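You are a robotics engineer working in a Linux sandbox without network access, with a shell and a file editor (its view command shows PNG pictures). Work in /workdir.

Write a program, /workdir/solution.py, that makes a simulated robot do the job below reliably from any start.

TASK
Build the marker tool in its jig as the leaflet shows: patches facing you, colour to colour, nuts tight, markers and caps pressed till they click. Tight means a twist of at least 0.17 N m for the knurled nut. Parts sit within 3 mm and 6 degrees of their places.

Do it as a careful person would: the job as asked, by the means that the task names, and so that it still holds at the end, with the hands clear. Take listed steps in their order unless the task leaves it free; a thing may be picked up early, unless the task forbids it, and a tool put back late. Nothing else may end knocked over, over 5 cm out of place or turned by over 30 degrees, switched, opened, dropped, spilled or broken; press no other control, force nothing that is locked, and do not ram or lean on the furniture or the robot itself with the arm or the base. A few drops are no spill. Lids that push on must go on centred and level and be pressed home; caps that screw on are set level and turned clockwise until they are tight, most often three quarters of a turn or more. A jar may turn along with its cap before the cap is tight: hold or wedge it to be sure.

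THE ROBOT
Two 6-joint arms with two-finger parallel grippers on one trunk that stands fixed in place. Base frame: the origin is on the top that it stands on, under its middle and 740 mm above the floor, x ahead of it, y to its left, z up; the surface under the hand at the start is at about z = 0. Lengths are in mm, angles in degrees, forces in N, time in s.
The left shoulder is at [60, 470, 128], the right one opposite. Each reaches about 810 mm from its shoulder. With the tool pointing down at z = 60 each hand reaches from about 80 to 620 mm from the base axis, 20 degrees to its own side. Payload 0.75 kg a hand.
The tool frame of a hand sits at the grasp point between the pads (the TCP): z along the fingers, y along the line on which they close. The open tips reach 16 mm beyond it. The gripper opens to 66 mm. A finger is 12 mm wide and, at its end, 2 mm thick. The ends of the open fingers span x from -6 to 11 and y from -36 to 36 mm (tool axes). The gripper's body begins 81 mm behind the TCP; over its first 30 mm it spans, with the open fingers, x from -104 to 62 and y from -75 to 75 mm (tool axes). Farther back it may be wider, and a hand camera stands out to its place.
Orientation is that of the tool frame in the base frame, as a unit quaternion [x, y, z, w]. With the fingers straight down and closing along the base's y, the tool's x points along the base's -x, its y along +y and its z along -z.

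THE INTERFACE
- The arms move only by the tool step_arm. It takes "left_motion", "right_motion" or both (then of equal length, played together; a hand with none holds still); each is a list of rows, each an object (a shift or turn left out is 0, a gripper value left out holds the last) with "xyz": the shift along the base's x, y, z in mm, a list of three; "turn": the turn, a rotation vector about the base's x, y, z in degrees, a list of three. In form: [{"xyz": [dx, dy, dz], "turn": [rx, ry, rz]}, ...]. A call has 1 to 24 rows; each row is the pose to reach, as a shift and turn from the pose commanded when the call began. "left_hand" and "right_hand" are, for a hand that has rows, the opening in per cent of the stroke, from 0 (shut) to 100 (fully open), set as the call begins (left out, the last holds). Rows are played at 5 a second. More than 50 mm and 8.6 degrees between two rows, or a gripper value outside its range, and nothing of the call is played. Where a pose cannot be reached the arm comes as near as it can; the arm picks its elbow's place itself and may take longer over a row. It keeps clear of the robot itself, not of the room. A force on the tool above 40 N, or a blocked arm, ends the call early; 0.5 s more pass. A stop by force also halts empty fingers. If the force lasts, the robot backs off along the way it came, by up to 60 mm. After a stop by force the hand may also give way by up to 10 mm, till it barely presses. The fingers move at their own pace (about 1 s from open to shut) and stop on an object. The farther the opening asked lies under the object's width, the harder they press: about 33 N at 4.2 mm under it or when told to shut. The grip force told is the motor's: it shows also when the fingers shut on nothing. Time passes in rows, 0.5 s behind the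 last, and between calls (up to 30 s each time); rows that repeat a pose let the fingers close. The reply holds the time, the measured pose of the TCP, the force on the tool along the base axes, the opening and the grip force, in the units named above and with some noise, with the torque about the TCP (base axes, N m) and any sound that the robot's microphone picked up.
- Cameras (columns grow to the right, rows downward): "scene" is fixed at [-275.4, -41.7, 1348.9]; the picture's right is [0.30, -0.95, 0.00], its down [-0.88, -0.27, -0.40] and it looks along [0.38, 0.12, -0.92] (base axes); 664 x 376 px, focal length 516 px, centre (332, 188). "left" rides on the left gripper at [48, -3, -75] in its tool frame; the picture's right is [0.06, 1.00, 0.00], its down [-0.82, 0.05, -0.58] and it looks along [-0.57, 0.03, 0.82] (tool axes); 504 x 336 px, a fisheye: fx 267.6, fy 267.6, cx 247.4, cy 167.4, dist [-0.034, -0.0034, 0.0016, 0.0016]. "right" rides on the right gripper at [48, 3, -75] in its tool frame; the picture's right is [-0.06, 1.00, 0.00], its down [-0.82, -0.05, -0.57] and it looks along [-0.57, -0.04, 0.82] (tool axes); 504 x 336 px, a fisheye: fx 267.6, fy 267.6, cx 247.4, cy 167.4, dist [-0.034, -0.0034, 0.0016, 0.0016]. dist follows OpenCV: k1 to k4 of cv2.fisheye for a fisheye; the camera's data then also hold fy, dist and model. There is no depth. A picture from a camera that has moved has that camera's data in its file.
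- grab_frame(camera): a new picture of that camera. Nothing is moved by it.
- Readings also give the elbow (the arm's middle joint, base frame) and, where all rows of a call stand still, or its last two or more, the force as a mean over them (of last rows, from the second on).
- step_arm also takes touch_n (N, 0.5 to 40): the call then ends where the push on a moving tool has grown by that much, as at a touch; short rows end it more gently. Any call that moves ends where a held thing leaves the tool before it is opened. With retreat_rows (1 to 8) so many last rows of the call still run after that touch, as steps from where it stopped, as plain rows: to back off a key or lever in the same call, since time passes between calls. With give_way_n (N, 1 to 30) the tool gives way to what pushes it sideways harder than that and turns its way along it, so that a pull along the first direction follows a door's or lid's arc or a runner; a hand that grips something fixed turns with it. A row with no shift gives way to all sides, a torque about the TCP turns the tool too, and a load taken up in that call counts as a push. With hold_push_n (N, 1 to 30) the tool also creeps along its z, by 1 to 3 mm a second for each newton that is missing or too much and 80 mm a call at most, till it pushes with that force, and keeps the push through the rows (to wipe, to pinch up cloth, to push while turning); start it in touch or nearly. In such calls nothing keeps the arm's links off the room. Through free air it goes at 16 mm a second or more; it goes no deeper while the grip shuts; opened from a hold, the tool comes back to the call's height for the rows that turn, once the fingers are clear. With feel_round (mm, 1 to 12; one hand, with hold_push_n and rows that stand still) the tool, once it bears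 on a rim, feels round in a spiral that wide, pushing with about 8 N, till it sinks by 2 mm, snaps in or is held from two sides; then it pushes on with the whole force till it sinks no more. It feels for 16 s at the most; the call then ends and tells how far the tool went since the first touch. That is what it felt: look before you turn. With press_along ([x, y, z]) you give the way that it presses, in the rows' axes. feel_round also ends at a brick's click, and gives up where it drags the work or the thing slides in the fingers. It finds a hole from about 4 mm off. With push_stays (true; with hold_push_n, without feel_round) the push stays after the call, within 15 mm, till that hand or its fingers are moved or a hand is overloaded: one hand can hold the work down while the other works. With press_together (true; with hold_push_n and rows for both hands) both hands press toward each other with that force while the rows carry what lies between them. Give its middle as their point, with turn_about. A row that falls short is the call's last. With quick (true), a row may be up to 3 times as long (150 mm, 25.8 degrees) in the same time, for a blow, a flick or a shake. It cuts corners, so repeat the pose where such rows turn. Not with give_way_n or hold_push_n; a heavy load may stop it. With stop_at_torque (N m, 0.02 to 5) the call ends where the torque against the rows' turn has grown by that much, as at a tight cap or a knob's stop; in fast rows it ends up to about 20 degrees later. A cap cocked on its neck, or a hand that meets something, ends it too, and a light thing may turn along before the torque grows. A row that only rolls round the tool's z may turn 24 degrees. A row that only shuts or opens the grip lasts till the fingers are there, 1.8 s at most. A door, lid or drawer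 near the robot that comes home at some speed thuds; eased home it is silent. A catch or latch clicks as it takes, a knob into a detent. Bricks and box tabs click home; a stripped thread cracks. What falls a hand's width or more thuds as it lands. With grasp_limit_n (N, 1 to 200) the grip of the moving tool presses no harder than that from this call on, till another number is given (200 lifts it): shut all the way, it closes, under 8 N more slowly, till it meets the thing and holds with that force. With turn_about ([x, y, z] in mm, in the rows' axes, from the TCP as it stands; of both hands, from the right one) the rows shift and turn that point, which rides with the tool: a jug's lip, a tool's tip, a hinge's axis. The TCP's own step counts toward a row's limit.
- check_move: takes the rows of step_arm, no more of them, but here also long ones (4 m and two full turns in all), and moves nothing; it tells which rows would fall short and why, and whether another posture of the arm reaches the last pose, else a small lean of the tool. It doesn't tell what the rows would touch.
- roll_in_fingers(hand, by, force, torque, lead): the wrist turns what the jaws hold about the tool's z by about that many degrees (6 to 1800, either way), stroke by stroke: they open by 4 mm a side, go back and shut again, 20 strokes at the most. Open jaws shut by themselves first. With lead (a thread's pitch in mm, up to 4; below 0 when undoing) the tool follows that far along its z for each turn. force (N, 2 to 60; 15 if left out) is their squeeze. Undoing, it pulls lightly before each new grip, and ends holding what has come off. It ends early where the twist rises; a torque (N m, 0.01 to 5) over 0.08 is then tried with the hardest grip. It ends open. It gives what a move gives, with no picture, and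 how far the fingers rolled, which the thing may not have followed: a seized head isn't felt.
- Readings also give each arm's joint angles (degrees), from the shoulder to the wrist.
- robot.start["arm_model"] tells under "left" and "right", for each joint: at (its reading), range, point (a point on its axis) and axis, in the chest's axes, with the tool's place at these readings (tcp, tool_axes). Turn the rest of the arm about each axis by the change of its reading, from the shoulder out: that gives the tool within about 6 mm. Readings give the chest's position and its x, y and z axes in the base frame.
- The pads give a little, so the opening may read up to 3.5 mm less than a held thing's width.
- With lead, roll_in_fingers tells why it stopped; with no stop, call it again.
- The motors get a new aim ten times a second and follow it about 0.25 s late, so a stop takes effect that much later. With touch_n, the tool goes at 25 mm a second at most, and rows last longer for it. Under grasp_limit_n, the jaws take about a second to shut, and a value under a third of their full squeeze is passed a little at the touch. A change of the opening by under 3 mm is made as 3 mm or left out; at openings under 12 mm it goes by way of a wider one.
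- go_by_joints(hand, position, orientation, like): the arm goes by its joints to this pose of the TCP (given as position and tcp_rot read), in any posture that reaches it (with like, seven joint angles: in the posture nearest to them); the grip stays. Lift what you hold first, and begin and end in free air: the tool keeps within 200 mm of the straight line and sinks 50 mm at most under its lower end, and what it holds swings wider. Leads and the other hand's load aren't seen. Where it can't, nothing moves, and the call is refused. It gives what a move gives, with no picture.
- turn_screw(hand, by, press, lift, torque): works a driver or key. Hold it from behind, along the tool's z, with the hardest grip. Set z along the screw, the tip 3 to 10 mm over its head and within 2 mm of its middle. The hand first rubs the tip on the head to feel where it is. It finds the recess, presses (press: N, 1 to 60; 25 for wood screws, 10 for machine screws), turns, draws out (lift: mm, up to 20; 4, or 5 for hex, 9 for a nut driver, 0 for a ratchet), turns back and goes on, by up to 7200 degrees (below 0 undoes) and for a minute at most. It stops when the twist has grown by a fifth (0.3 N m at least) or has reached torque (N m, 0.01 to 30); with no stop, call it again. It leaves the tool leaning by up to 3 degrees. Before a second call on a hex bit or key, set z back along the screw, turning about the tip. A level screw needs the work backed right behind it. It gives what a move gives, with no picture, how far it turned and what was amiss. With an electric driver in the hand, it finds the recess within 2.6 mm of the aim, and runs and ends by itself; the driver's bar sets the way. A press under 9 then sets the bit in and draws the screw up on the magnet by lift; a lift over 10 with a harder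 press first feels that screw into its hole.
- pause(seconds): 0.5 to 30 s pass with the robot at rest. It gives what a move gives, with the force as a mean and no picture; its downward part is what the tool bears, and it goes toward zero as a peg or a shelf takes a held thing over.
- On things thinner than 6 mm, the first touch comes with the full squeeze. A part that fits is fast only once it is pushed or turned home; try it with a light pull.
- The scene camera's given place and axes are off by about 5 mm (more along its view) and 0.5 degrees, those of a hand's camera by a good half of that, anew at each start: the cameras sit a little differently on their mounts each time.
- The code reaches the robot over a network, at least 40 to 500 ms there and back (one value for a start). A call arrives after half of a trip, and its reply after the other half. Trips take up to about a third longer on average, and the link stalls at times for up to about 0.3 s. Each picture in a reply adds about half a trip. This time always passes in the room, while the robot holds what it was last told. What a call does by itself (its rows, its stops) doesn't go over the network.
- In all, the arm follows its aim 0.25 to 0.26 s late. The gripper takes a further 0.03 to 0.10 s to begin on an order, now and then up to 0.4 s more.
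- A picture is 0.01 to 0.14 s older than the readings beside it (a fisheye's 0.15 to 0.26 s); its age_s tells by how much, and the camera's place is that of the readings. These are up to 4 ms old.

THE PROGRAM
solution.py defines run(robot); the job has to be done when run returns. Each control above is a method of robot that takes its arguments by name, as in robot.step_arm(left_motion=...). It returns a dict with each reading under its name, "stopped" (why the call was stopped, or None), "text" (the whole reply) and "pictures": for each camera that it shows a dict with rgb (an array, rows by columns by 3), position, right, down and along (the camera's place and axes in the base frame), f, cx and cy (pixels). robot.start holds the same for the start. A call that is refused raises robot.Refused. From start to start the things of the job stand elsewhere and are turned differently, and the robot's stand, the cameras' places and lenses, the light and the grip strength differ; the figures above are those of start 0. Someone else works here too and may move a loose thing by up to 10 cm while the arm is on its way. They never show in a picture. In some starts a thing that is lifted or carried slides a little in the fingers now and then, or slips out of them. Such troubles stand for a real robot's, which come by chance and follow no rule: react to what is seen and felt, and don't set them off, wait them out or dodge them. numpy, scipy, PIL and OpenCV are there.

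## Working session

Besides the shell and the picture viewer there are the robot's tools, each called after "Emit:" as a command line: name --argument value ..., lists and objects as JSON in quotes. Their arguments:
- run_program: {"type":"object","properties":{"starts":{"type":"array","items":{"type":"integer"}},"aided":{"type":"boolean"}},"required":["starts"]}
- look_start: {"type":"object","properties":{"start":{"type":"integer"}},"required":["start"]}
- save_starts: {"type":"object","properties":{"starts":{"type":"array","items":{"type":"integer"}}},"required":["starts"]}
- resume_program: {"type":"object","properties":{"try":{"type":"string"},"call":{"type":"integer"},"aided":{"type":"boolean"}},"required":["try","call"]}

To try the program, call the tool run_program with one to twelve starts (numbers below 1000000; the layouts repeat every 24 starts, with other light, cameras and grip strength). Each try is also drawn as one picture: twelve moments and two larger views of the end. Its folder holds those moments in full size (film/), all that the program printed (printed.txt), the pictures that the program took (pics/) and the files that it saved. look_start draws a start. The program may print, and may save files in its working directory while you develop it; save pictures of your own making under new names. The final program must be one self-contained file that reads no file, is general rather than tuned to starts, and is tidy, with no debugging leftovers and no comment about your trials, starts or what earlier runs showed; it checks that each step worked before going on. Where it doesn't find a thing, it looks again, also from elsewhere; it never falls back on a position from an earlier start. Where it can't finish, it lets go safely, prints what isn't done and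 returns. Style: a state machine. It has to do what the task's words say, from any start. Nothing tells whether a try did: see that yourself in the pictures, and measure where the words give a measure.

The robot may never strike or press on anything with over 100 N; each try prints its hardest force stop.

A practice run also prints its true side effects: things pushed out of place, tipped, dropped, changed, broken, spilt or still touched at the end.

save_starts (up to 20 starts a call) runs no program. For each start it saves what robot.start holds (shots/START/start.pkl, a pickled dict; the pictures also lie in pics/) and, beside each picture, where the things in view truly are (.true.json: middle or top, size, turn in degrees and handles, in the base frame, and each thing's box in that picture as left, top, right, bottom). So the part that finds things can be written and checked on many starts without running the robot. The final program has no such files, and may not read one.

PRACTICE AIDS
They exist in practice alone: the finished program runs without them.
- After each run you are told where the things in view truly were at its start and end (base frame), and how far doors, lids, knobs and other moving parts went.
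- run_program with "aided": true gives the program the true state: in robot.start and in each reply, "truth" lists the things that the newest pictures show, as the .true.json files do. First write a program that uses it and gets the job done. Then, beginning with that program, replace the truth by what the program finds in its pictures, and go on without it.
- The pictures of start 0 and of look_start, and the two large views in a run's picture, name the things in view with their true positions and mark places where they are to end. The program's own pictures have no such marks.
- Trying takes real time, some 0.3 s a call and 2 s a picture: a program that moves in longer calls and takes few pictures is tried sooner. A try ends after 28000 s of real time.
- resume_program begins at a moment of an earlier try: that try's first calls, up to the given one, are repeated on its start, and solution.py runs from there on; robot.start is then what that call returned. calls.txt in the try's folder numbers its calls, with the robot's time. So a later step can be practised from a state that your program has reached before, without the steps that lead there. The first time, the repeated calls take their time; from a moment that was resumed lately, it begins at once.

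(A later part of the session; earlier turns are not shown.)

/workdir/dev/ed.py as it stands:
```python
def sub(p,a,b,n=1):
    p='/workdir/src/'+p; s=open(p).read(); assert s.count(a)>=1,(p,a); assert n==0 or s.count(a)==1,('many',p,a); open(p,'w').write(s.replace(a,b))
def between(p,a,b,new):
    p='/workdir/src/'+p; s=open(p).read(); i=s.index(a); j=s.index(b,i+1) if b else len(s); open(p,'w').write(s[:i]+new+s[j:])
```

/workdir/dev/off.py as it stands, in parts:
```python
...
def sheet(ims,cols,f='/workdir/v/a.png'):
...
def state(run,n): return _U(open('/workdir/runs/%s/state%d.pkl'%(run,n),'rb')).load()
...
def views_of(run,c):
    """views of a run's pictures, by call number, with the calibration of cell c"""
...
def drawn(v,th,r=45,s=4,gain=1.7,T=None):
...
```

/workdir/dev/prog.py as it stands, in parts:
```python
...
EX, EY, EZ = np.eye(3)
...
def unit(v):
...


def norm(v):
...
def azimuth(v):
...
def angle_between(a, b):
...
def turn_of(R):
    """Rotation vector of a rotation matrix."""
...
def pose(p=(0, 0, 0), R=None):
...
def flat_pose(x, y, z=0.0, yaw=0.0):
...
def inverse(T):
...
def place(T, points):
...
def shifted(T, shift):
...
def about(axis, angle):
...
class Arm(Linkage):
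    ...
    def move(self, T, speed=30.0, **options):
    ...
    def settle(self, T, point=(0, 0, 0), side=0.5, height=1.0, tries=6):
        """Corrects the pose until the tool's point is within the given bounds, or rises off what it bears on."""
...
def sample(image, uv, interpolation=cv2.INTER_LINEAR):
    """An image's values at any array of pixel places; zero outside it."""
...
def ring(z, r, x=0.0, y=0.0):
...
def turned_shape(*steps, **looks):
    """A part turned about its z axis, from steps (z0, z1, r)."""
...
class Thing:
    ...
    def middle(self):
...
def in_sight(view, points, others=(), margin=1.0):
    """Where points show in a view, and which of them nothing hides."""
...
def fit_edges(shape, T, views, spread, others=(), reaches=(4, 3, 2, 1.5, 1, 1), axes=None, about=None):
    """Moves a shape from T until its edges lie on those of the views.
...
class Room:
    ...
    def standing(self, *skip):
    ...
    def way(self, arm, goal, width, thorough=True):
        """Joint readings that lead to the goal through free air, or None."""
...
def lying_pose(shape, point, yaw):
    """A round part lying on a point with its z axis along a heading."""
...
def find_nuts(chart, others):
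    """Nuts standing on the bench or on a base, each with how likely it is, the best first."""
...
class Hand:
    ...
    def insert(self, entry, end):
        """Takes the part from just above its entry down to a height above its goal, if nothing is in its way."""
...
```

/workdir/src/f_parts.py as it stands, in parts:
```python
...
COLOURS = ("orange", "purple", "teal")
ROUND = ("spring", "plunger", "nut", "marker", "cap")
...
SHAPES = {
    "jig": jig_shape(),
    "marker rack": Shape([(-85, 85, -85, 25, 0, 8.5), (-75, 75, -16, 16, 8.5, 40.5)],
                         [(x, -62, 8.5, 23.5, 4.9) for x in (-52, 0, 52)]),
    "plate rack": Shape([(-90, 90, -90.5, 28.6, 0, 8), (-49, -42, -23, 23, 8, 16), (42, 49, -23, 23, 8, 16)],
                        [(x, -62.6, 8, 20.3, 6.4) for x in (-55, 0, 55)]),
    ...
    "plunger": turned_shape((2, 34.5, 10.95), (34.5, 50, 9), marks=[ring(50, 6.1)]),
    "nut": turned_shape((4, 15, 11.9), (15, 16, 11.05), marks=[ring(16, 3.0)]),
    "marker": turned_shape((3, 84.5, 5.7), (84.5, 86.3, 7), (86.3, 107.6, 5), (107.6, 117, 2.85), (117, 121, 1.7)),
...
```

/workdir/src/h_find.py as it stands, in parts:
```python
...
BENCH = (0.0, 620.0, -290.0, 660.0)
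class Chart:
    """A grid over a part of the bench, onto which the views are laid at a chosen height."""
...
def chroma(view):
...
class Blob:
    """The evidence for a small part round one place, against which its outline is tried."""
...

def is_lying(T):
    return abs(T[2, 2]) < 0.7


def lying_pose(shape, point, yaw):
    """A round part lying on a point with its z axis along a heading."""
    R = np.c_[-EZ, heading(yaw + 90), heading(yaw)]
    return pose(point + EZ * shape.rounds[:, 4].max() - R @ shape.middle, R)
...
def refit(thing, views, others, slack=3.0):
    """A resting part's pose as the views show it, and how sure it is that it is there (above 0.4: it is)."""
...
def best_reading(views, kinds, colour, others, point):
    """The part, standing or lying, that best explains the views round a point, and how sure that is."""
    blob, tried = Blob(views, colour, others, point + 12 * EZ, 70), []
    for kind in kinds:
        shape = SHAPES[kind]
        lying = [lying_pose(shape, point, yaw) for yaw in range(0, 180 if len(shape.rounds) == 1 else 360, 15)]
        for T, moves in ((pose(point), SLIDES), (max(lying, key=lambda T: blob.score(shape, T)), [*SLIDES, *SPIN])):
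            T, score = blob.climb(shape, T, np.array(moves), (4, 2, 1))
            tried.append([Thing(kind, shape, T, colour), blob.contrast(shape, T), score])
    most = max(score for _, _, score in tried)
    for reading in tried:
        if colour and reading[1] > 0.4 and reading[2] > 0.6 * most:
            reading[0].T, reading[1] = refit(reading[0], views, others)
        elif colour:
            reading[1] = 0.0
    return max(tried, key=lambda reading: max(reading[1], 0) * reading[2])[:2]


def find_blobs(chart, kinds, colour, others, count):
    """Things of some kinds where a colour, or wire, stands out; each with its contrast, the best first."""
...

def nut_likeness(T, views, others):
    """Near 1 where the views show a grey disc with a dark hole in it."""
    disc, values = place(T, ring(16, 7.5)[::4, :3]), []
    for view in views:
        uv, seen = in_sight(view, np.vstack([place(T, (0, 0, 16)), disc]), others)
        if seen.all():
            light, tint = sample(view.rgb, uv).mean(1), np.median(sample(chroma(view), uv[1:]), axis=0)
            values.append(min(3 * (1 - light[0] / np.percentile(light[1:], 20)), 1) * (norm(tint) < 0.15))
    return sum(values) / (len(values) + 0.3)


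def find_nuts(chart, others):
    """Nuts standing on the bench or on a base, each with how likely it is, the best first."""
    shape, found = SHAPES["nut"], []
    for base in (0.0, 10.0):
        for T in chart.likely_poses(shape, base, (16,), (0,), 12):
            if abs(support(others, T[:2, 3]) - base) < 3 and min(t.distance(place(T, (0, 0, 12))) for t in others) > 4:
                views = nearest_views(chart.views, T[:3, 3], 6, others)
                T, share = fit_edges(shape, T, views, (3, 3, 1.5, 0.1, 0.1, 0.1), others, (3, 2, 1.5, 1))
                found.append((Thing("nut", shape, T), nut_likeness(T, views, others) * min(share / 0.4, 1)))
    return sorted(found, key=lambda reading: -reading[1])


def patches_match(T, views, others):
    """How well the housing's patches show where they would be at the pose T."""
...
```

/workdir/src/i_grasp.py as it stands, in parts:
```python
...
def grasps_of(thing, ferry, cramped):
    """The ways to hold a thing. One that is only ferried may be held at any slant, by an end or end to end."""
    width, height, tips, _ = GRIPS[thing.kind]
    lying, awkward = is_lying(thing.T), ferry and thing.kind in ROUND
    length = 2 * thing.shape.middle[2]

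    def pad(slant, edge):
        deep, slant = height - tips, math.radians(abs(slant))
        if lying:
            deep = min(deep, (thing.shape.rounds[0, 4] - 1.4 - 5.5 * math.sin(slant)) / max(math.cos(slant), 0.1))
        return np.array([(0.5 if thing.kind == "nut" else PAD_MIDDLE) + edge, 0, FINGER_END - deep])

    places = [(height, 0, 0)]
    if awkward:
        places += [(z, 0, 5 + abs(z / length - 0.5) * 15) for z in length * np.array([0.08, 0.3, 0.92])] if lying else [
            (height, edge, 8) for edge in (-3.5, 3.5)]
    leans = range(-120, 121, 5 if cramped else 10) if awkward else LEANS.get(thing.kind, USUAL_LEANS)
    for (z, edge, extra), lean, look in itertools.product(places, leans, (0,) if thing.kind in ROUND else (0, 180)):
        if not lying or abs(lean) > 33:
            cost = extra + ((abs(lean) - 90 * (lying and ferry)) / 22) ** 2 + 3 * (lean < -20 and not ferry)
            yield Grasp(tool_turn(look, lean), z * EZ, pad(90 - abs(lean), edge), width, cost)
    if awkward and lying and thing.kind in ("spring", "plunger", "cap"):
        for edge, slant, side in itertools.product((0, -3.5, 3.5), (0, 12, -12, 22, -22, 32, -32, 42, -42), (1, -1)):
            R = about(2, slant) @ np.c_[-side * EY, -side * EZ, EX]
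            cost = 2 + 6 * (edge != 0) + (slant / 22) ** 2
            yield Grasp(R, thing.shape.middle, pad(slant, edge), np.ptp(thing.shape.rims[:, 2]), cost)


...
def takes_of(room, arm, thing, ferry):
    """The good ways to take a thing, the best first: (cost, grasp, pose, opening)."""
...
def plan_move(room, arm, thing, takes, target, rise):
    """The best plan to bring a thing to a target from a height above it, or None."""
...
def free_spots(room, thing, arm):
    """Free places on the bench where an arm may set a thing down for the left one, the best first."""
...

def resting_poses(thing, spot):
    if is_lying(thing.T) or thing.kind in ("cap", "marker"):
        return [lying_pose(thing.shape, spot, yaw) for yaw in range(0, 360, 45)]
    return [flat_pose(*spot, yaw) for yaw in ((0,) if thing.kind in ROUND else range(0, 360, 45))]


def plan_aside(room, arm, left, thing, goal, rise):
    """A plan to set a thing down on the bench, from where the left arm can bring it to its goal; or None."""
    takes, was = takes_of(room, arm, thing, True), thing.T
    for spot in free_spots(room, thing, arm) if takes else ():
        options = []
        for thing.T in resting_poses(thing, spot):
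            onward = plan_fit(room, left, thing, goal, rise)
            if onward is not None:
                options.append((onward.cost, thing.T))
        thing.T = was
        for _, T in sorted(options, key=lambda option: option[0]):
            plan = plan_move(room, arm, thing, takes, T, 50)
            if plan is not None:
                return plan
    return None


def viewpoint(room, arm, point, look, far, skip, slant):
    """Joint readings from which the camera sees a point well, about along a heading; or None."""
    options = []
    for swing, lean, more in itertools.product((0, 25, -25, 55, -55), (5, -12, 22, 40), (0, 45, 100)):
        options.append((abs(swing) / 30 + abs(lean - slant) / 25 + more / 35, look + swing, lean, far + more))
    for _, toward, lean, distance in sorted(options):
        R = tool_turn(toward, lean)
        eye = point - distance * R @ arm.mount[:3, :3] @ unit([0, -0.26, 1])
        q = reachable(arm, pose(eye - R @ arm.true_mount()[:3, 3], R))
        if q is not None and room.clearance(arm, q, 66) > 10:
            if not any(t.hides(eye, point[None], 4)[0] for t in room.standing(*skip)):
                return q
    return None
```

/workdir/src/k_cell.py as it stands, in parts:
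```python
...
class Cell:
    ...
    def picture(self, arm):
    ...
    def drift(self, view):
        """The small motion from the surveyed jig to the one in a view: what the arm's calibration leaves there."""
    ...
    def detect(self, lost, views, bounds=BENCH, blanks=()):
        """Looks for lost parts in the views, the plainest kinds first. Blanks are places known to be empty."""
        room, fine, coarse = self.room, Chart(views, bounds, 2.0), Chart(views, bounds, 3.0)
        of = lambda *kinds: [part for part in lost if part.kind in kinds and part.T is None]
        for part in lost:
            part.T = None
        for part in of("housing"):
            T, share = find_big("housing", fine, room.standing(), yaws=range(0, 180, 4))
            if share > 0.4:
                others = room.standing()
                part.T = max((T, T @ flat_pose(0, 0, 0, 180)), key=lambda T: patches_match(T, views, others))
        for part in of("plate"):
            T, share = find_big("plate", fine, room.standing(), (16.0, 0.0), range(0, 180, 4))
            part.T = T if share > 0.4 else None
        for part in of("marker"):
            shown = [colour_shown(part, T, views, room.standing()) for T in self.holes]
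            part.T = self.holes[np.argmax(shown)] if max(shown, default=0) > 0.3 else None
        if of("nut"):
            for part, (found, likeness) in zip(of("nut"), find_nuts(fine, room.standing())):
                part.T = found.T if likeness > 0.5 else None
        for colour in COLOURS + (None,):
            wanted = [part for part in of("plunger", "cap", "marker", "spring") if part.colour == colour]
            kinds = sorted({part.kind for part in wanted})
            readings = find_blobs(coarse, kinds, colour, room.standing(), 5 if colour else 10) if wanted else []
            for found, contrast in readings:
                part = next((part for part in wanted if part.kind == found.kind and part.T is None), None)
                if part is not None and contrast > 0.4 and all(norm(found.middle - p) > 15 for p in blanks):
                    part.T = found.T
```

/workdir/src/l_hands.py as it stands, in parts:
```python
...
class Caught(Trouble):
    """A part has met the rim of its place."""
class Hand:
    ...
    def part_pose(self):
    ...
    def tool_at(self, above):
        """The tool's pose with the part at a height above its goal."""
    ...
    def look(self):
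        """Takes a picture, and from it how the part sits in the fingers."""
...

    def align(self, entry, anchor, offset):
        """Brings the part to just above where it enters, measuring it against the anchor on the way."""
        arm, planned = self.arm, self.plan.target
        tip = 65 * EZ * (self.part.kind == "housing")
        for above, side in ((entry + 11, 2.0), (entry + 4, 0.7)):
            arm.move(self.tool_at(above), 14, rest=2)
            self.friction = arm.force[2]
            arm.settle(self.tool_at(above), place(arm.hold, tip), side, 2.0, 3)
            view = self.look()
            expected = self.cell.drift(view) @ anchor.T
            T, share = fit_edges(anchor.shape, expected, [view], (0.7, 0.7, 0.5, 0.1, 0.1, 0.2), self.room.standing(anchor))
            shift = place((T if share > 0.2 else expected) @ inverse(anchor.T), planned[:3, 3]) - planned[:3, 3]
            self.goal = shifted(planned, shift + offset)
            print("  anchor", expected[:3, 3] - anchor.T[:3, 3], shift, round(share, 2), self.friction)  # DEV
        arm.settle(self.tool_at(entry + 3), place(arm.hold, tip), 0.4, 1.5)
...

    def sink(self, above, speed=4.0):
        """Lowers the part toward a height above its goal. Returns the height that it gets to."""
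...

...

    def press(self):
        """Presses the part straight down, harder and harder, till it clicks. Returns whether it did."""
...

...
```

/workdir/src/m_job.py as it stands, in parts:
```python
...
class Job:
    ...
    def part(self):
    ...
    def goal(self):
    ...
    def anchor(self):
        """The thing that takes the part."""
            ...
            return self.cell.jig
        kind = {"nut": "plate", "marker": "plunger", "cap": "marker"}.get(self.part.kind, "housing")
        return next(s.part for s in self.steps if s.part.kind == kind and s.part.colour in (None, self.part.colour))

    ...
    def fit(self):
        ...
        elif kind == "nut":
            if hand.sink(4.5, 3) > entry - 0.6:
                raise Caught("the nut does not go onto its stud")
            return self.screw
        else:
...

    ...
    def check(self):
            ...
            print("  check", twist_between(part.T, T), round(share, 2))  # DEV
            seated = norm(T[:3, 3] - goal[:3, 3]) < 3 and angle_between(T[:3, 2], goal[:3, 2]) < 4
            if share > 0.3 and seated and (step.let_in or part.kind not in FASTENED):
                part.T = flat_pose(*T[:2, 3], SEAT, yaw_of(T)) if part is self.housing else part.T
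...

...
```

View /workdir/v/a.png

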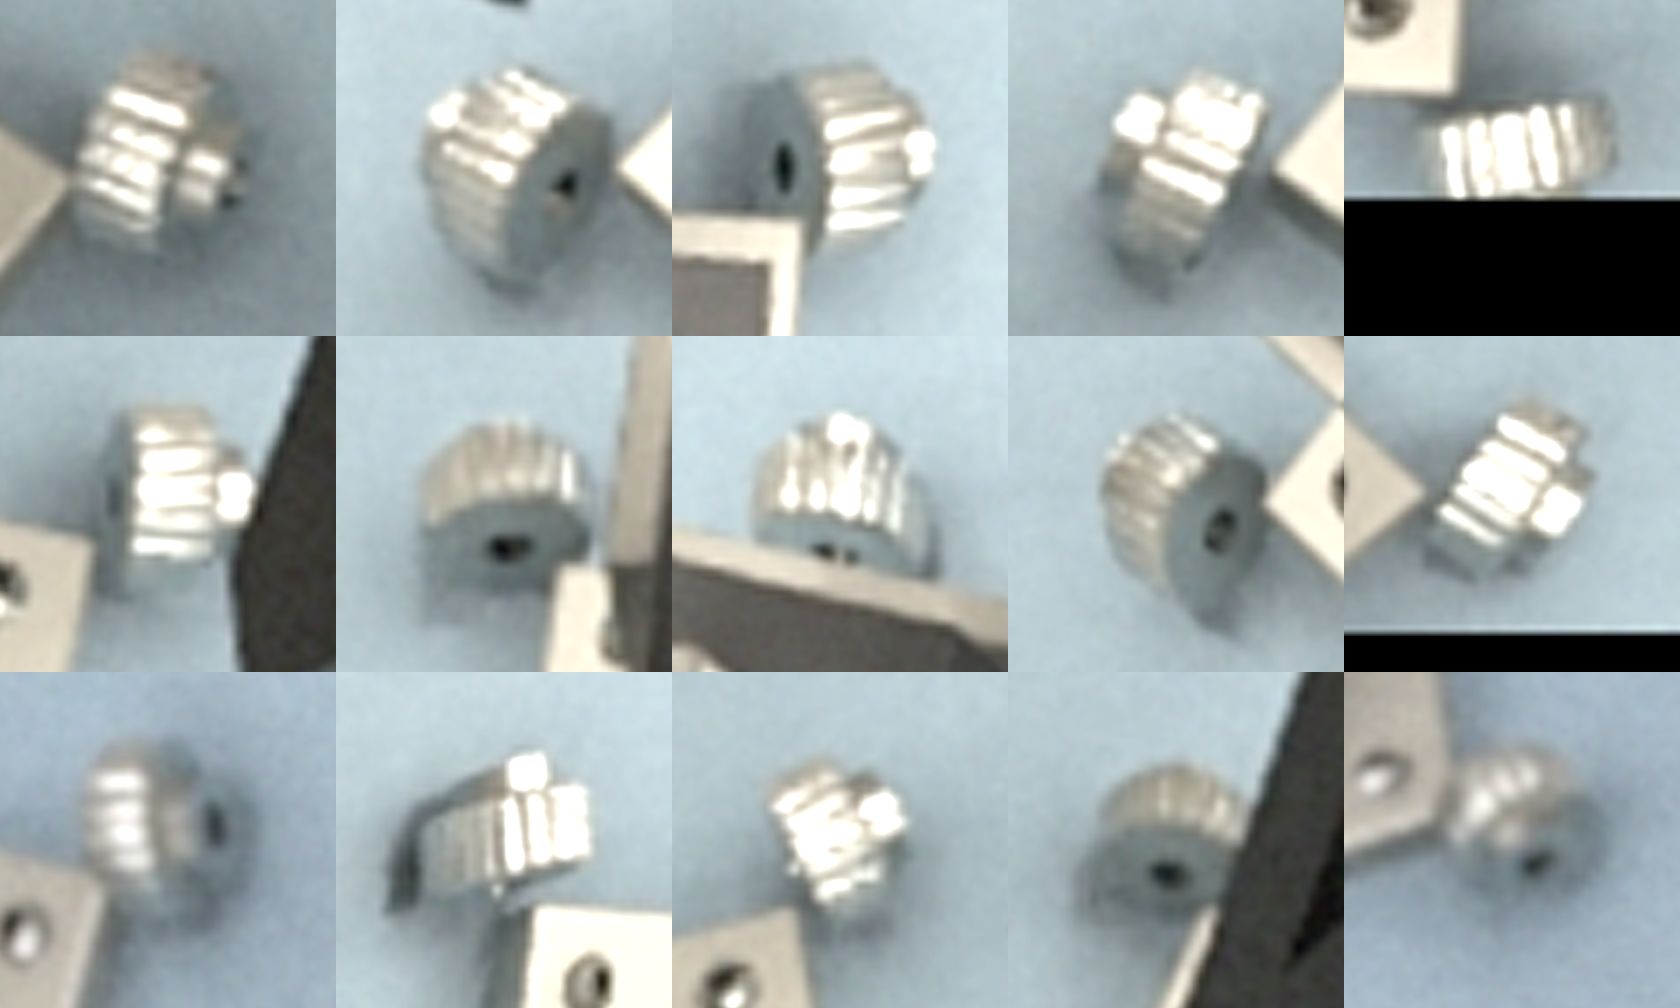

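```bash
cd /workdir; cat dev/dims.py | head -50; cat > /tmp/a.py <<'E'
import sys; sys.path.insert(0,'/workdir/dev')
from off import *
job=state('046_start84',430); c=job.cell
V=views_of('046_start84',c)
p=np.array([275,46,11.])
vs=[v for n,v in V.items() if n in (470,433,504,510,439,435,506,430,477,472,508,464)]
O=c.room.standing()
res=[]
for zk,rb in itertools.product((4,5,6,7),(6,7,8)):
    sh=turned_shape((0,zk,rb),(zk,16,11.7),marks=[ring(16,3),ring(0,3)])
    best=None
    for yaw in (-60,-75,-90):
        T=lying_pose(sh,np.array([275,46,0.]),yaw)
        T,s=fit_edges(sh,T,vs,(3,3,.5,3,3,10),O,(6,4,3,2,1.5,1,1))
        if best is None or s>best[1]: best=T,s
    # per-view refit
    ss=[fit_edges(sh,best[0],[v],(1,1,1,1,1,1),O,(2,1.5,1,1))[1] for v in vs]
    print(zk,rb,place(best[0],sh.middle),azimuth(best[0][:3,2]),round(best[1],3),round(np.mean(ss),3)); res.append((np.mean(ss),sh,best[0]))
s,sh,T=max(res,key=lambda r:r[0])
th=Thing('nut',sh,T)
sheet([drawn(v,th,24,7,T=fit_edges(sh,T,[v],(1,1,1,1,1,1),O,(2,1.5,1,1))[0]) for v in vs],4)
E
python3 /tmp/a.py
```

```text
from off import *
def overlay(v,shape,T,r=None,s=4,others=(),gain=1.7,c=None):
    c=place(T,shape.middle) if c is None else c
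    r=r or int(shape.radius*v.f/norm(v.eye-c)*1.1+6)
    A,M=crop(v,c,r,s,gain); P,uv,n=edge_samples(v,shape,T,others)
    for p in uv@M[:,:2].T+M[:,2]: cv2.circle(A,(int(p[0]*4),int(p[1]*4)),3,(255,255,0),-1,shift=2)
    return A
def fitdims(make,p,insts,sig=1.5,iters=(2,1.5,1.2,1,1,.8,.8),pspread=None):
    """insts: list of [T,views,spread,others]; p dict of params. Joint fit by numeric derivatives."""
    keys=list(p); p=dict(p); p0=dict(p)
    for reach in iters:
        sh=make(**p); N=len(keys); A=np.eye(N+6*len(insts))*0; b=np.zeros(len(A))
        alt=[make(**{**p,k:p[k]+0.2}) for k in keys]
        for j,I in enumerate(insts):
            T,views,spread,others=I[:4]; ab=place(T,sh.middle); A[N+6*j:N+6*j+6,N+6*j:N+6*j+6]+=np.diag(np.array(spread,float)**-2*10)
            for v in views:
                P,uv,n=edge_samples(v,sh,T,others,1.5)
                if len(P)<4: continue
                off,cl=nearest_edges(v,uv,n,reach,sh.clear)
                shift=np.stack([((v.project(P+0.01*e)-uv)*n).sum(1)*100 for e in np.eye(3)],1)
                J=np.zeros((len(P),len(A))); J[:,N+6*j:N+6*j+6]=np.c_[shift,np.radians(np.cross(P-ab,shift))]
                from scipy.spatial import cKDTree
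                eye=place(inverse(T),v.eye)
                for k,s2 in enumerate(alt):
                    hid=s2.hides; s2.hides=lambda e,q,m=0:np.zeros(len(q),bool); E=s2.seen_edges(eye); del s2.hides
                    Q=place(T,E[:,:3]); d,i=cKDTree(Q).query(P); D=E[i,3:]@T[:3,:3].T; dv=Q[i]-P; dv-=D*(dv*D).sum(1,keepdims=True)
                    g=(dv*shift).sum(1)/0.2; J[:,k]=np.where(np.linalg.norm(dv,axis=1)>0.06,g,0)*(d<0.8)
                w=cl/(1+(off/reach)**2)**2*0.3
                A+=J.T@(J*w[:,None]); b+=J.T@(w*off)
        A[:N,:N]+=np.eye(N)/sig**2; b[:N]-=np.array([p[k]-p0[k] for k in keys])/sig**2
        x=np.linalg.solve(A,b)
        for k,key in enumerate(keys): p[key]+=x[k]
        for j,I in enumerate(insts): I[0]=twisted(I[0],x[N+6*j:N+6*j+6],place(I[0],sh.middle))
    sd=np.sqrt(np.diag(np.linalg.inv(A)))
    print(' '.join(f'{k}={p[k]:.2f}({sd[i]:.2f})' for i,k in enumerate(keys)))
    for I in insts: print('  pose',I[0][:3,3],'yaw %.2f'%yaw_of(I[0]),'axis',np.degrees(I[0][:3,2]))
    return p
def near(views,p,d): return [v for v in views if norm(v.eye-p)<d]
4 6 [274.98  46.84  11.3 ] -77.44464103332545 0.321 0.325
4 7 [275.06  47.11  11.19] -77.26285334057539 0.32 0.326
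4 8 [275.03  47.55  10.92] -77.20099621338831 0.335 0.369
5 6 [275.01  47.12  10.98] -78.46043402277809 0.336 0.349
5 7 [275.12  47.45  11.14] -78.32523005183943 0.341 0.356
5 8 [274.97  48.03  11.01] -79.01060932837967 0.352 0.383
6 6 [275.14  47.12  10.8 ] -76.14086241016153 0.299 0.348
6 7 [275.4   47.41  10.74] -78.67457757242694 0.31 0.367
6 8 [274.92  46.82  10.35] -52.804020611965015 0.293 0.289
7 6 [274.72  46.46  11.09] -50.996460778711 0.288 0.288
7 7 [274.69  46.54  10.86] -51.821236510804646 0.295 0.296
7 8 [275.01  46.72  10.17] -52.11927221859468 0.298 0.305
```

View /workdir/v/a.png

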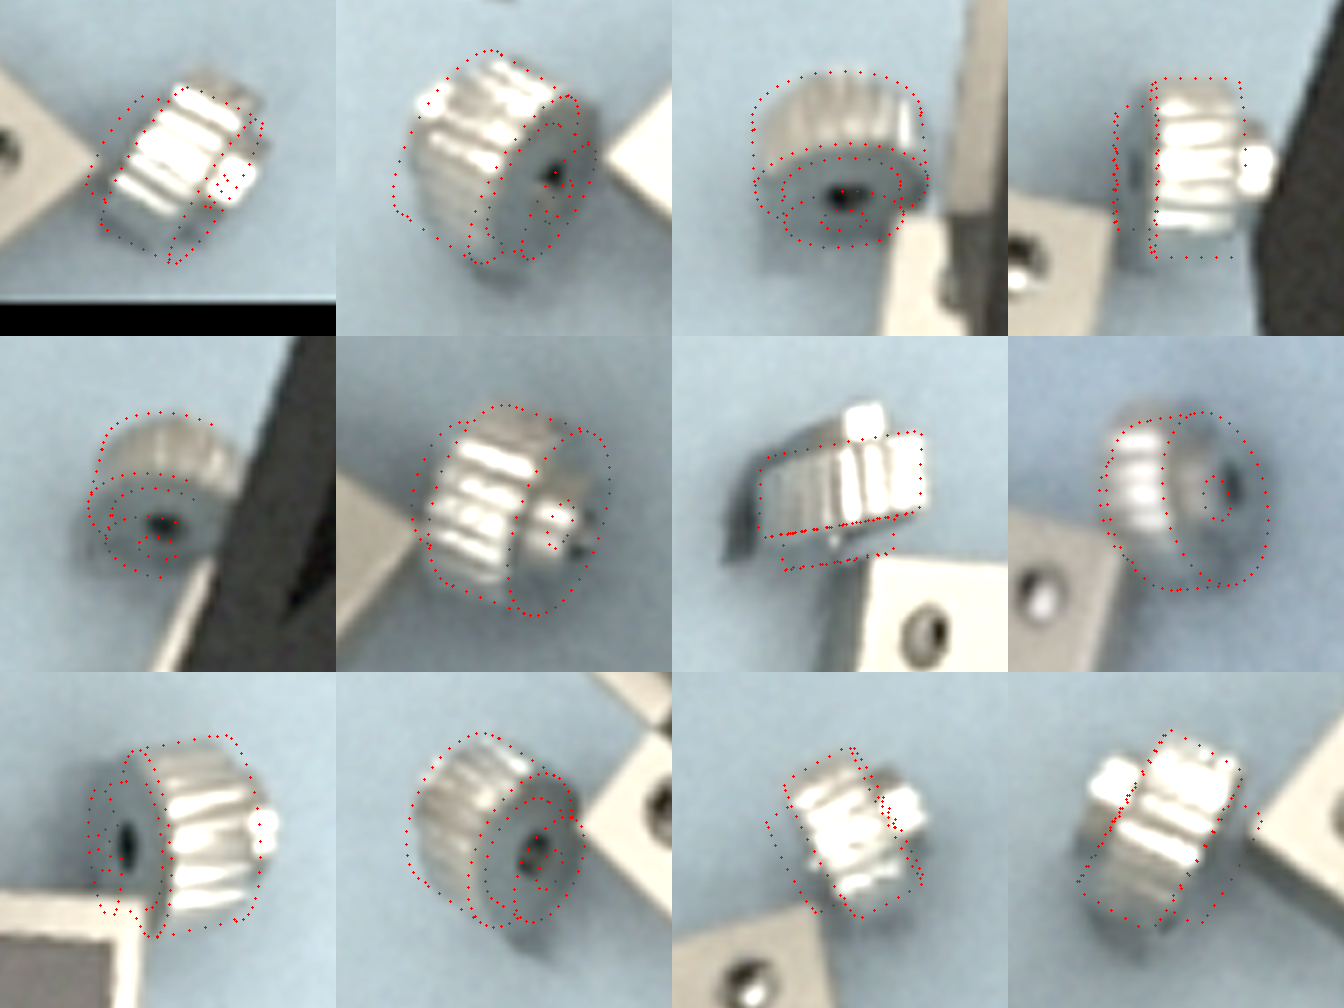

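```bash
cd /workdir; sed -i 's/(-60,-75,-90)/(90,102,115)/; s/np.array(\[275,46,0.\])/np.array([275,43.5,0.])/; s/product((4,5,6,7),(6,7,8))/product((4,5,6),(5,6,7,8))/' /tmp/a.py; python3 /tmp/a.py
```

```text
4 5 [275.63  45.2   11.29] 104.22069831726724 0.46 0.481
4 6 [275.32  45.1   10.95] 103.54751786648514 0.463 0.489
4 7 [275.61  45.2   10.98] 104.4457604502414 0.467 0.495
4 8 [275.32  45.17  10.49] 103.55876598406816 0.47 0.499
5 5 [275.77  45.06  11.24] 103.75144966041131 0.506 0.536
5 6 [275.66  45.03  11.09] 103.59051595536104 0.509 0.546
5 7 [275.23  44.9   10.63] 102.03675765194154 0.508 0.543
5 8 [275.28  45.01  10.52] 102.19036831728252 0.509 0.541
6 5 [275.81  44.89  11.18] 103.25121964751196 0.502 0.543
6 6 [275.6   44.85  10.92] 102.94806124440169 0.507 0.556
6 7 [275.55  44.94  10.74] 103.00056494149459 0.511 0.561
6 8 [275.59  45.08  10.62] 103.43230689771865 0.515 0.548
```

View /workdir/v/a.png

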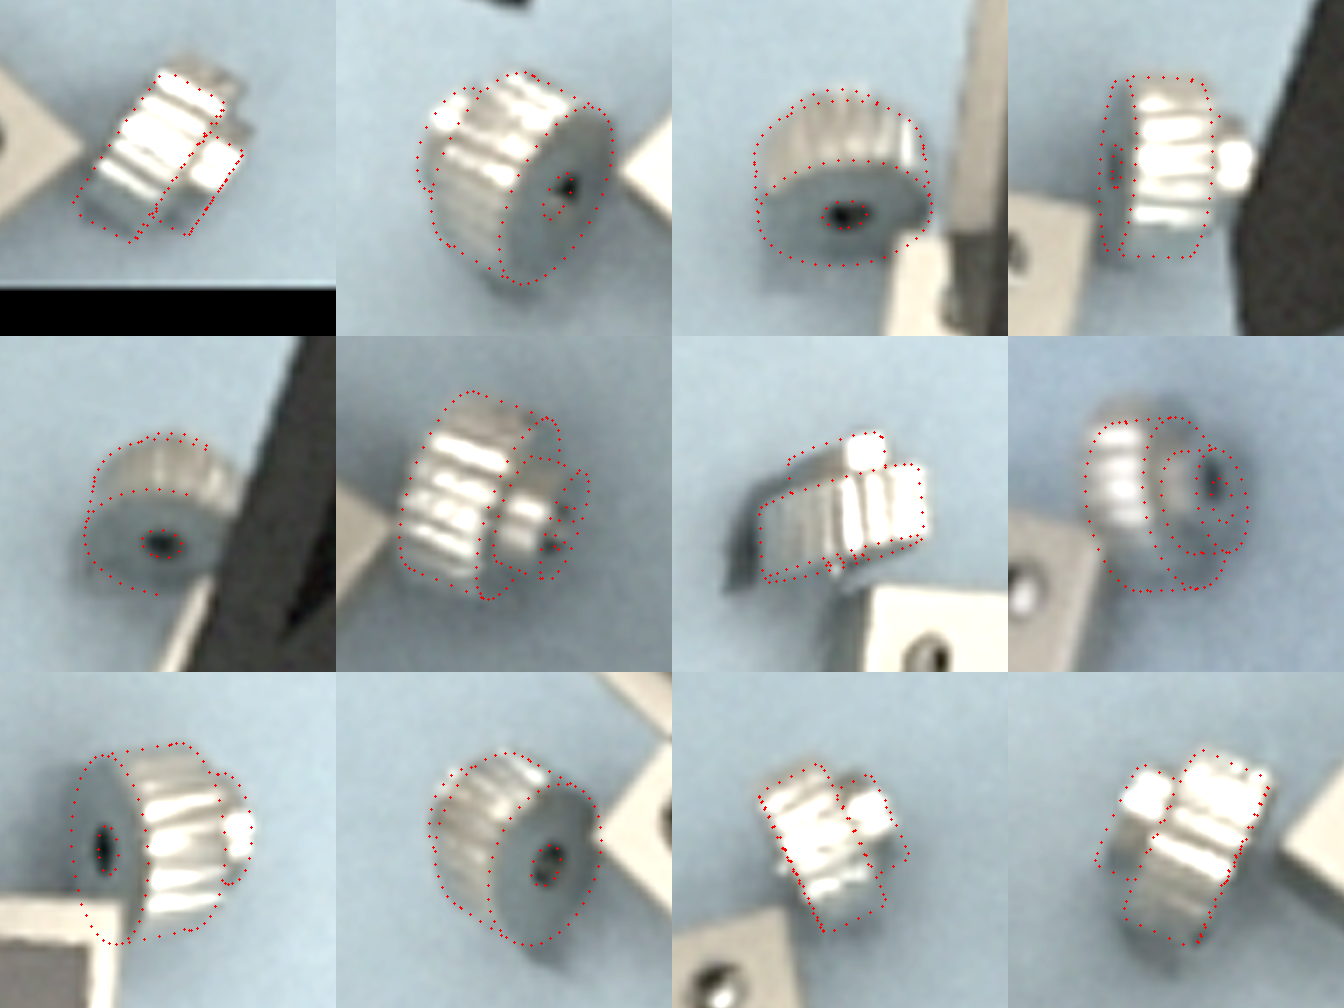

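```bash
cd /workdir; cat > /tmp/e.py <<'E'
import sys; sys.path.insert(0,'/workdir/dev')
from ed import *
sub('f_parts.py','''turned_shape((4, 15, 11.9), (15, 16, 11.05), marks=[ring(16, 3.0)])''','''turned_shape((5.4, 15, 11.9), (15, 16, 11.05), (0, 5.4, 7), marks=[ring(z, 3.0) for z in (0, 16)])''')
between('h_find.py','def nut_likeness','def find_nuts','''def nut_likeness(T, views, others):
    """Near 1 where the views show a grey disc with a dark hole in it."""
    values = []
    for view in views:
        facing = unit(view.eye - T[:3, 3]) @ T[:3, 2]
        z, r = (16, 7.5) if facing > 0 else (0, 5.5)
        uv, seen = in_sight(view, place(T, np.vstack([z * EZ, ring(z, r)[::4, :3]])), others)
        if seen.all() and abs(facing) > 0.3:
            light, tint = sample(view.rgb, uv).mean(1), np.median(sample(chroma(view), uv[1:]), axis=0)
            values.append(min(3 * (1 - light[0] / np.percentile(light[1:], 20)), 1) * (is_lying(T) or norm(tint) < 0.15))
    return sum(values) / (len(values) + 0.3)


def fallen_nut(views, others, point):
    """The nut, on its edge or upside down, that best explains the views round a point, and how sure that is."""
    shape = SHAPES["nut"]
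    poses = [lying_pose(shape, point, yaw) for yaw in range(0, 360, 20)] + [pose(point + 16 * EZ, about(0, 180))]
    T, _ = max((fit_edges(shape, T, views, (5, 5, 0.5, 1, 1, 8), others, (8, 6, 4, 3, 2, 1)) for T in poses), key=lambda fit: fit[1])
    nut = Thing("nut", shape, T)
    nut.T, sure = refit(nut, views, others)
    return nut, sure


''')
sub('h_find.py','''    blob, tried = Blob(views, colour, others, point + 12 * EZ, 70), []
''','''    if "nut" in kinds:
        return fallen_nut(views, others, point)
    blob, tried = Blob(views, colour, others, point + 12 * EZ, 70), []
''')
sub('h_find.py','''def is_lying(T):
    return abs(T[2, 2]) < 0.7
''','''def is_lying(T):
    return abs(T[2, 2]) < 0.7


def is_upside_down(T):
    return T[2, 2] <= -0.7
''')
sub('k_cell.py','''        for colour in COLOURS + (None,):
            wanted = [part for part in of("plunger", "cap", "marker", "spring") if part.colour == colour]
''','''        for colour, *sought in [(colour, "plunger", "cap", "marker") for colour in COLOURS] + [(None, "spring"), (None, "nut")]:
            wanted = [part for part in of(*sought) if part.colour == colour]
''')
sub('i_grasp.py','''    if awkward:
        places +=''','''    if awkward and thing.kind != "nut":
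        places +=''')
sub('i_grasp.py','range(-120, 121, 5 if cramped else 10)','range(-140, 141, 5 if cramped else 10)')
between('i_grasp.py','def resting_poses','def viewpoint','''def resting_poses(thing, spot):
    """How a thing may be set down. A fallen nut is stood up, a quarter of a turn at a time."""
    if is_upside_down(thing.T) or thing.kind in ("cap", "marker") or is_lying(thing.T) and thing.kind != "nut":
        return [lying_pose(thing.shape, spot, yaw) for yaw in range(0, 360, 45)]
    return [flat_pose(*spot, yaw) for yaw in ((0,) if thing.kind in ROUND else range(0, 360, 45))]


def plan_aside(room, arm, left, thing, goal, rise):
    """A plan to set a thing down on the bench, from where the left arm can bring it to its goal; or None."""
    takes, was = takes_of(room, arm, thing, True), thing.T
    for spot in free_spots(room, thing, arm) if takes else ():
        options = []
        for thing.T in resting_poses(thing, spot):
            on_edge = thing.kind == "nut" and is_lying(thing.T)
            onward = plan_move(room, left, thing, takes_of(room, left, thing, on_edge), goal, rise)
            if onward is not None:
                options.append((onward.cost, thing.T))
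        thing.T = was
        for _, T in sorted(options, key=lambda option: option[0]):
            plan = plan_move(room, arm, thing, takes, T, 50)
            if plan is not None:
                return plan
    return None


''')
# hands
between('l_hands.py','    def align','    def sink','''    def sight(self, anchor):
        """Measures the part in the fingers, and its goal against the anchor, in one picture."""
        view, planned = self.look(), self.plan.target
        expected = self.cell.drift(view) @ anchor.T
        T, share = fit_edges(anchor.shape, expected, [view], (0.7, 0.7, 0.5, 0.1, 0.1, 0.2), self.room.standing(anchor))
        shift = place((T if share > 0.2 else expected) @ inverse(anchor.T), planned[:3, 3]) - planned[:3, 3]
        self.goal = shifted(planned, shift)
        print("  anchor", expected[:3, 3] - anchor.T[:3, 3], shift, round(share, 2), self.friction)  # DEV

    def align(self, entry, anchor, offset):
        """Brings the part to just above where it enters, measuring it against the anchor on the way."""
        arm, tip = self.arm, 65 * EZ * (self.part.kind == "housing")
        self.friction = 2.0
        for above, side in ((entry + 11, 2.0), (entry + 4, 0.7)):
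            arm.move(self.tool_at(above), 14, rest=2)
            self.friction = min(max(self.friction, arm.force[2]), 6.0)
            arm.settle(self.tool_at(above), place(arm.hold, tip), side, 2.0, 3)
            self.sight(anchor)
        self.goal = shifted(self.goal, offset)
        arm.settle(self.tool_at(entry + 3), place(arm.hold, tip), 0.4, 1.5)
        print("  aligned", place(self.part_pose, tip) - place(self.goal, tip), turn_of(self.part_pose[:3, :3] @ self.goal[:3, :3].T))  # DEV

''')
sub('l_hands.py','''    def press(self):''','''    def set_on_stud(self, entry, anchor):
        """Lowers a nut till it bears, and makes sure that it is over the stud's end."""
        self.sink(4.5, 3)
        self.sight(anchor)
        print("  on stud", self.part_pose[:3, 3] - self.goal[:3, 3])  # DEV
        if norm((self.part_pose - self.goal)[:2, 3]) > 1.8 or self.height > entry - 0.3:
            raise Caught("the nut does not go onto its stud")

    def press(self):''')
sub('m_job.py','''            if hand.sink(4.5, 3) > entry - 0.6:
                raise Caught("the nut does not go onto its stud")
''','''            hand.set_on_stud(entry, self.anchor)
''')
sub('m_job.py','{"nut": "plate", "marker": "plunger", "cap": "marker"}','{"marker": "plunger", "cap": "marker"}')
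sub('m_job.py','''            seated = norm(T[:3, 3] - goal[:3, 3]) < 3 and angle_between(T[:3, 2], goal[:3, 2]) < 4
''','''            off = T[:3, 3] - goal[:3, 3]
            seated = norm(off[:2]) < 2.8 and -5 < off[2] < 2.8 and angle_between(T[:3, 2], goal[:3, 2]) < 4
''')
E
python3 /tmp/e.py; cat > /tmp/a.py <<'E'
import sys; sys.path.insert(0,'/workdir/dev')
from off import *
job=state('046_start84',430); c=job.cell; c.room.cramped=False
V=views_of('046_start84',c)
nut=job.step.part; print(nut, nut.T[:3,3])
for name,vs,b in (('near',[v for n,v in V.items() if 430<n<440],(80,360,-40,240)),('comb',[v for n,v in V.items() if 440<n<480],BENCH),('comb2',[v for n,v in V.items() if 480<n],BENCH)):
    t=time.time(); c.detect([nut],vs,b); print(name,len(vs),None if nut.T is None else (nut.middle,nut.axis),time.time()-t)
    nut.T=None
    for f,s in find_blobs(Chart(vs,b,3.0),['nut'],None,c.room.standing(),10): print('   ',f.middle,f.axis,round(s,2))
E
python3 /tmp/a.py
```

```text
nut [222.36  97.7    6.  ]
near 4 None 4.892542839050293
    [338.53 -34.92  20.42] [-0.99  0.14 -0.03] 0.0
    [312.93 -37.17  19.39] [-0.99  0.05 -0.1 ] 0.0
    [274.96  46.1   11.37] [-0.22  0.98  0.02] -0.04
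    [260.78  61.24  20.87] [0.38 0.92 0.01] -4.37
comb 18 (array([275.81,  45.04,  11.1 ]), array([-0.24,  0.97, -0.02])) 18.409042596817017
    [275.81  45.04  11.1 ] [-0.24  0.97 -0.02] 0.61
    [286.69  53.94  13.55] [-0.93  0.34 -0.13] 0.28
    [256.78  56.86  17.94] [ 0.    0.01 -1.  ] 0.17
    [ -7.11 582.73  12.02] [ 0.43 -0.9  -0.08] 0.0
    [155.48 363.53  12.52] [ 1.   -0.01 -0.08] 0.0
    [251.02 421.02  19.39] [-0.18  0.98  0.04] 0.0
    [592.3  588.64  11.73] [-0.38  0.92  0.12] 0.0
    [171.95 320.81  19.04] [ 0.01 -1.   -0.06] -0.14
    [320.42 -39.24  19.49] [-0.77  0.63 -0.08] -0.15
    [190.56 250.6   23.2 ] [ 0.45  0.89 -0.03] -0.73
comb2 18 (array([276.  ,  45.69,  10.76]), array([-0.25,  0.97, -0.02])) 17.638499975204468
    [276.    45.69  10.76] [-0.25  0.97 -0.02] 0.68
    [332.21 592.55  11.79] [ 0.11 -0.97 -0.22] 0.15
    [383.99 592.5   11.58] [-0.   -0.97 -0.24] 0.13
    [483.63 592.22  12.08] [ 0.09 -0.98 -0.15] 0.06
    [344.91 -95.47  20.16] [-0.98 -0.06  0.2 ] 0.0
    [ 345.81 -151.55   20.39] [ 0.98  0.21 -0.04] 0.0
    [417.68 592.19  12.36] [-0.16 -0.97 -0.19] -0.02
    [318.25 -38.05  20.11] [-0.59  0.8  -0.09] -0.44
    [259.14  60.79  20.33] [-0.92 -0.38 -0.09] -1.32
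```

```bash
cd /workdir; cat > /tmp/e.py <<'E'
import sys; sys.path.insert(0,'/workdir/dev')
from ed import *
between('h_find.py','        uv, seen = in_sight(view, place(T, np.vstack([z * EZ','    return sum(values)','''        uv, seen = in_sight(view, place(T, np.vstack([ring(z, 1.2)[:, :3], ring(z, r)[::4, :3]])), others)
        if seen.all() and abs(facing) > 0.3:
            light, tint = sample(view.rgb, uv).mean(1), np.median(sample(chroma(view), uv[12:]), axis=0)
            hole = np.clip(3 * (1 - np.percentile(light[:12], 25) / np.percentile(light[12:], 20)), 0, 1)
            values.append(hole * (is_lying(T) or norm(tint) < 0.15))
''')
E
python3 /tmp/e.py; python3 /tmp/a.py 2>&1 | head -9; cat dev/dry.py; cat dev/truth.py
```

```text
nut [222.36  97.7    6.  ]
near 4 (array([274.96,  46.1 ,  11.37]), array([-0.22,  0.98,  0.02])) 5.5759663581848145
    [274.96  46.1   11.37] [-0.22  0.98  0.02] 0.73
    [338.53 -34.92  20.42] [-0.99  0.14 -0.03] 0.0
    [260.78  61.24  20.87] [0.38 0.92 0.01] 0.0
    [312.93 -37.17  19.39] [-0.99  0.05 -0.1 ] 0.0
comb 18 (array([275.81,  45.04,  11.1 ]), array([-0.24,  0.97, -0.02])) 19.451935052871704
    [275.81  45.04  11.1 ] [-0.24  0.97 -0.02] 0.61
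    [256.78  56.86  17.94] [ 0.    0.01 -1.  ] 0.31
from off import *
from truth import truth
import io,contextlib
prog._keep=lambda *a:None; prog._STOP=lambda *a:False
JIGS=pickle.load(open('/workdir/dev/jigs.pkl','rb'))
def make(n,flip=0):
    S=pickle.load(open(f'/workdir/shots/{n}/start.pkl','rb')); job=Job(types.SimpleNamespace(start=S)); c=job.cell; room=c.room; TR=truth(n)
    c.jig=c.add('jig',JIGS[n] if n!=2 else flat_pose(270,215,0,-90)); bench=c.jig.T@flat_pose(0,0,0,90); room.wall=place(bench,(0,436,0))[1]
    c.add("other kit", bench, shape=Shape([(-60, 215, -900, -405, 0, 80), (250, 420, -900, -535, 0, 260)]))
    room.things.append(Thing("leaflet", Shape([(0, 160, -216, 216, 0, 305), (-12, 0, -216, 216, -14, 8)]), bench@pose((248,0,0),about(1,30))))
    of=lambda name:[t for t in TR if t['name']==name]
    M=np.array([of(k+' marker')[0]['centre'] for k in COLOURS]); M=M[np.argsort(-M[:,1])]; c.add('marker rack',flat_pose(*M[:,:2].mean(0),0,azimuth(M[2]-M[0])))
    p=of('retaining plate')[0]; c.add('plate rack',flat_pose(*p['centre'][:2],0,wrap(p['yaw']+90,180)-90))
    names={'housing':'tool housing','plate':'retaining plate','spring':'coil spring','nut':'knurled nut','cap':'marker cap'}
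    for s in job.steps:
        P=s.part; L=of(((P.colour+' ') if P.colour else '')+names.get(P.kind,P.kind))
        if not L: s.done=True; continue
        t=L[0]; TR.remove(t); x,y,z=t['centre']
        if t['tilt']>45: P.T=lying_pose(P.shape,np.array([x,y,0.]),t['yaw']+(90 if t['foot_top_z'][1]-t['foot_top_z'][0]>18 and P.kind=='cap' else 0)+180*flip); P.T[2,3]=max(z,7.6)
        else: P.T=flat_pose(x,y,max(t['foot_top_z'][0],0),t['yaw'])
    return job
AX=90
def dry(n,flip=0):
    job=make(n,flip); c=job.cell; out=[]; t0=time.time(); log=[]
    for a in c.arms: a.q=reachable(a,pose(PARK[a.side],tool_turn(0)))
    for k in range(40):
        if job.choose()==job.finish: break
        P=job.part; at=P.middle.round().astype(int).tolist()
        try:
            with contextlib.redirect_stdout(io.StringIO()): nxt=job.plan()
        except Trouble:
            out.append(f'FAIL {P} {at} {"lying %.0f"%azimuth(P.axis) if is_lying(P.T) else ""}'); job.step.done=True; P.T=job.goal if P.kind!='spring' else None
            if P.kind=='housing': P.T=c.jig.T@pose(SEAT*EZ)
            continue
        if nxt==job.choose: out.append(f'putoff {P}'); continue
        pl=job.hand.plan; arm=pl.arm; H=pl.grasp.hold; tool=pl.source@inverse(H); note=''
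        q=reachable(arm,backed(tool,HOVER))
        if c.room.way(arm,q,pl.opening) is None: note+=' NOWAY1'
        arm.q=reachable(arm,shifted(tool,GRIPS[P.kind][3]*EZ)); arm.load=P; arm.hold=H; P.T=arm.T@H
        q=reachable(arm,shifted(pl.target,(50 if job.aside else FITS[P.kind][2])*EZ)@inverse(H))
        if c.room.way(arm,q,pl.grasp.width) is None: note+=' NOWAY2'
        arm.load=None; P.T=pl.target; arm.q=reachable(arm,backed(pl.target@inverse(H),HOVER))
        if arm is c.right: arm.q=reachable(arm,pose(PARK['right'],tool_turn(0)))
        lean=angle_between(H[:3,2],-EZ); log.append((P.kind,job.aside,pl))
        if job.aside or note or pl.cost>15: out.append(f'{P}{at} {arm.side[0]}{">aside" if job.aside else ""}{"(end)" if pl.grasp.width>GRIPS[P.kind][0] else ""} c{pl.cost:.0f} l{lean:.0f}{note}')
        if not job.aside:
            job.step.done=True
            if P.kind=='spring': P.T=None
    print(n,flip,'%.0fs'%(time.time()-t0),'; '.join(out),flush=True); return log
if __name__=='__main__':
    for a in sys.argv[1:]:
        for flip in (0,1): dry(int(a),flip)
import json,glob,pickle,numpy as np
def truth(s):
    out=[]
    for f in sorted(glob.glob(f'/workdir/shots/{s%24}/pics/*.true.json'),reverse=True):
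        for t in json.load(open(f))['things']:
            if not any(o['name']==t['name'] and np.linalg.norm(np.subtract(o['centre'],t['centre']))<3 for o in out): out.append(t)
    return out
```

```bash
cd /workdir; cat > /tmp/a.py <<'E'
import sys; sys.path.insert(0,'/workdir/dev')
from off import *
prog._keep=lambda *a:None; prog._STOP=lambda *a:False
job=state('046_start84',430); c=job.cell; c.room.cramped=False
V=views_of('046_start84',c)
nut=job.step.part
c.detect([nut],[v for n,v in V.items() if 430<n<440],(80,360,-40,240))
for T in (nut.T.copy(), pose((300,20,16),about(0,180))):
    nut.T=T; job.aside=False
    for k in range(3):
        t=time.time(); job.aside=False; job.plan(); p=job.hand.plan; print('  ',p.target[:3,3],p.target[:3,2],time.time()-t); nut.T=p.target
        if not job.aside: break
for run,n in (('040_start60',45),('041_start64',45),('045_start84',45)):
    job=state(run,n); c=job.cell; nuts=[s.part for s in job.steps if s.part.kind=='nut']; was=[p.T for p in nuts]
    for s in job.steps:
        if s.part.kind in ROUND and s.part.kind!='marker': s.part.T=None
    print([(f.middle.round(1).tolist(),round(s,2)) for f,s in find_nuts(Chart(c.views),c.room.standing())[:4]],[T[:3,3] for T in was])
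E
python3 /tmp/a.py
```

```text
Traceback (most recent call last):
  File "/tmp/a.py", line 11, in <module>
    t=time.time(); job.aside=False; job.plan(); p=job.hand.plan; print('  ',p.target[:3,3],p.target[:3,2],time.time()-t); nut.T=p.target
                                    ~~~~~~~~^^
  File "/workdir/dev/prog.py", line 2228, in plan
    raise Trouble(f"there is no way to take the {part}")
prog.Trouble: there is no way to take the nut
```

```bash
cd /workdir; cat > /tmp/b.py <<'E'
import sys; sys.path.insert(0,'/workdir/dev')
from off import *
prog._keep=lambda *a:None; prog._STOP=lambda *a:False
job=state('046_start84',430); c=job.cell; c.room.cramped=False; room=c.room
nut=job.step.part
for p,yaw in (((275,45,0),103),((300,0,0),103),((300,0,0),0),((300,0,0),180),((300,0,0),-90)):
  nut.T=lying_pose(nut.shape,np.array(p,float),yaw)
  for arm in c.arms:
    tk=takes_of(room,arm,nut,True)
    print(p,yaw,arm.side,[(round(t[0],1),round(azimuth((-t[1].hold[2,2],t[1].hold[0,2])))) for t in tk][:12])
E
python3 /tmp/b.py
```

```text
(275, 45, 0) 103 left [(np.float64(4.6), -100), (np.float64(4.6), 90), (np.float64(5.1), -110), (np.float64(6.8), -90)]
(275, 45, 0) 103 right [(np.float64(3.1), -100), (np.float64(3.7), -110), (np.float64(5.7), -90), (np.float64(5.8), 90), (np.float64(8.1), -120)]
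(300, 0, 0) 103 left [(np.float64(4.4), 70), (np.float64(5.1), -80), (np.float64(6.3), 60), (np.float64(8.1), -90)]
(300, 0, 0) 103 right [(np.float64(4.2), -80), (np.float64(6.6), -90)]
(300, 0, 0) 0 left [(np.float64(4.9), -110), (np.float64(5.6), 110), (np.float64(7.2), 100), (np.float64(8.5), -120), (np.float64(9.7), 120)]
(300, 0, 0) 0 right [(np.float64(4.8), -110), (np.float64(5.5), 110), (np.float64(7.2), 100), (np.float64(8.3), -120), (np.float64(9.5), 120)]
(300, 0, 0) 180 left [(np.float64(4.8), -80), (np.float64(5.2), 70), (np.float64(5.9), -70), (np.float64(8.4), 60), (np.float64(9.6), -60)]
(300, 0, 0) 180 right [(np.float64(4.7), -80), (np.float64(5.2), 70), (np.float64(5.8), -70), (np.float64(8.3), 60), (np.float64(9.5), -60)]
(300, 0, 0) -90 left [(np.float64(3.9), 100), (np.float64(4.4), 110), (np.float64(4.5), -110), (np.float64(5.8), 90), (np.float64(7.5), -120)]
(300, 0, 0) -90 right [(np.float64(3.5), 100), (np.float64(4.7), 90)]
```

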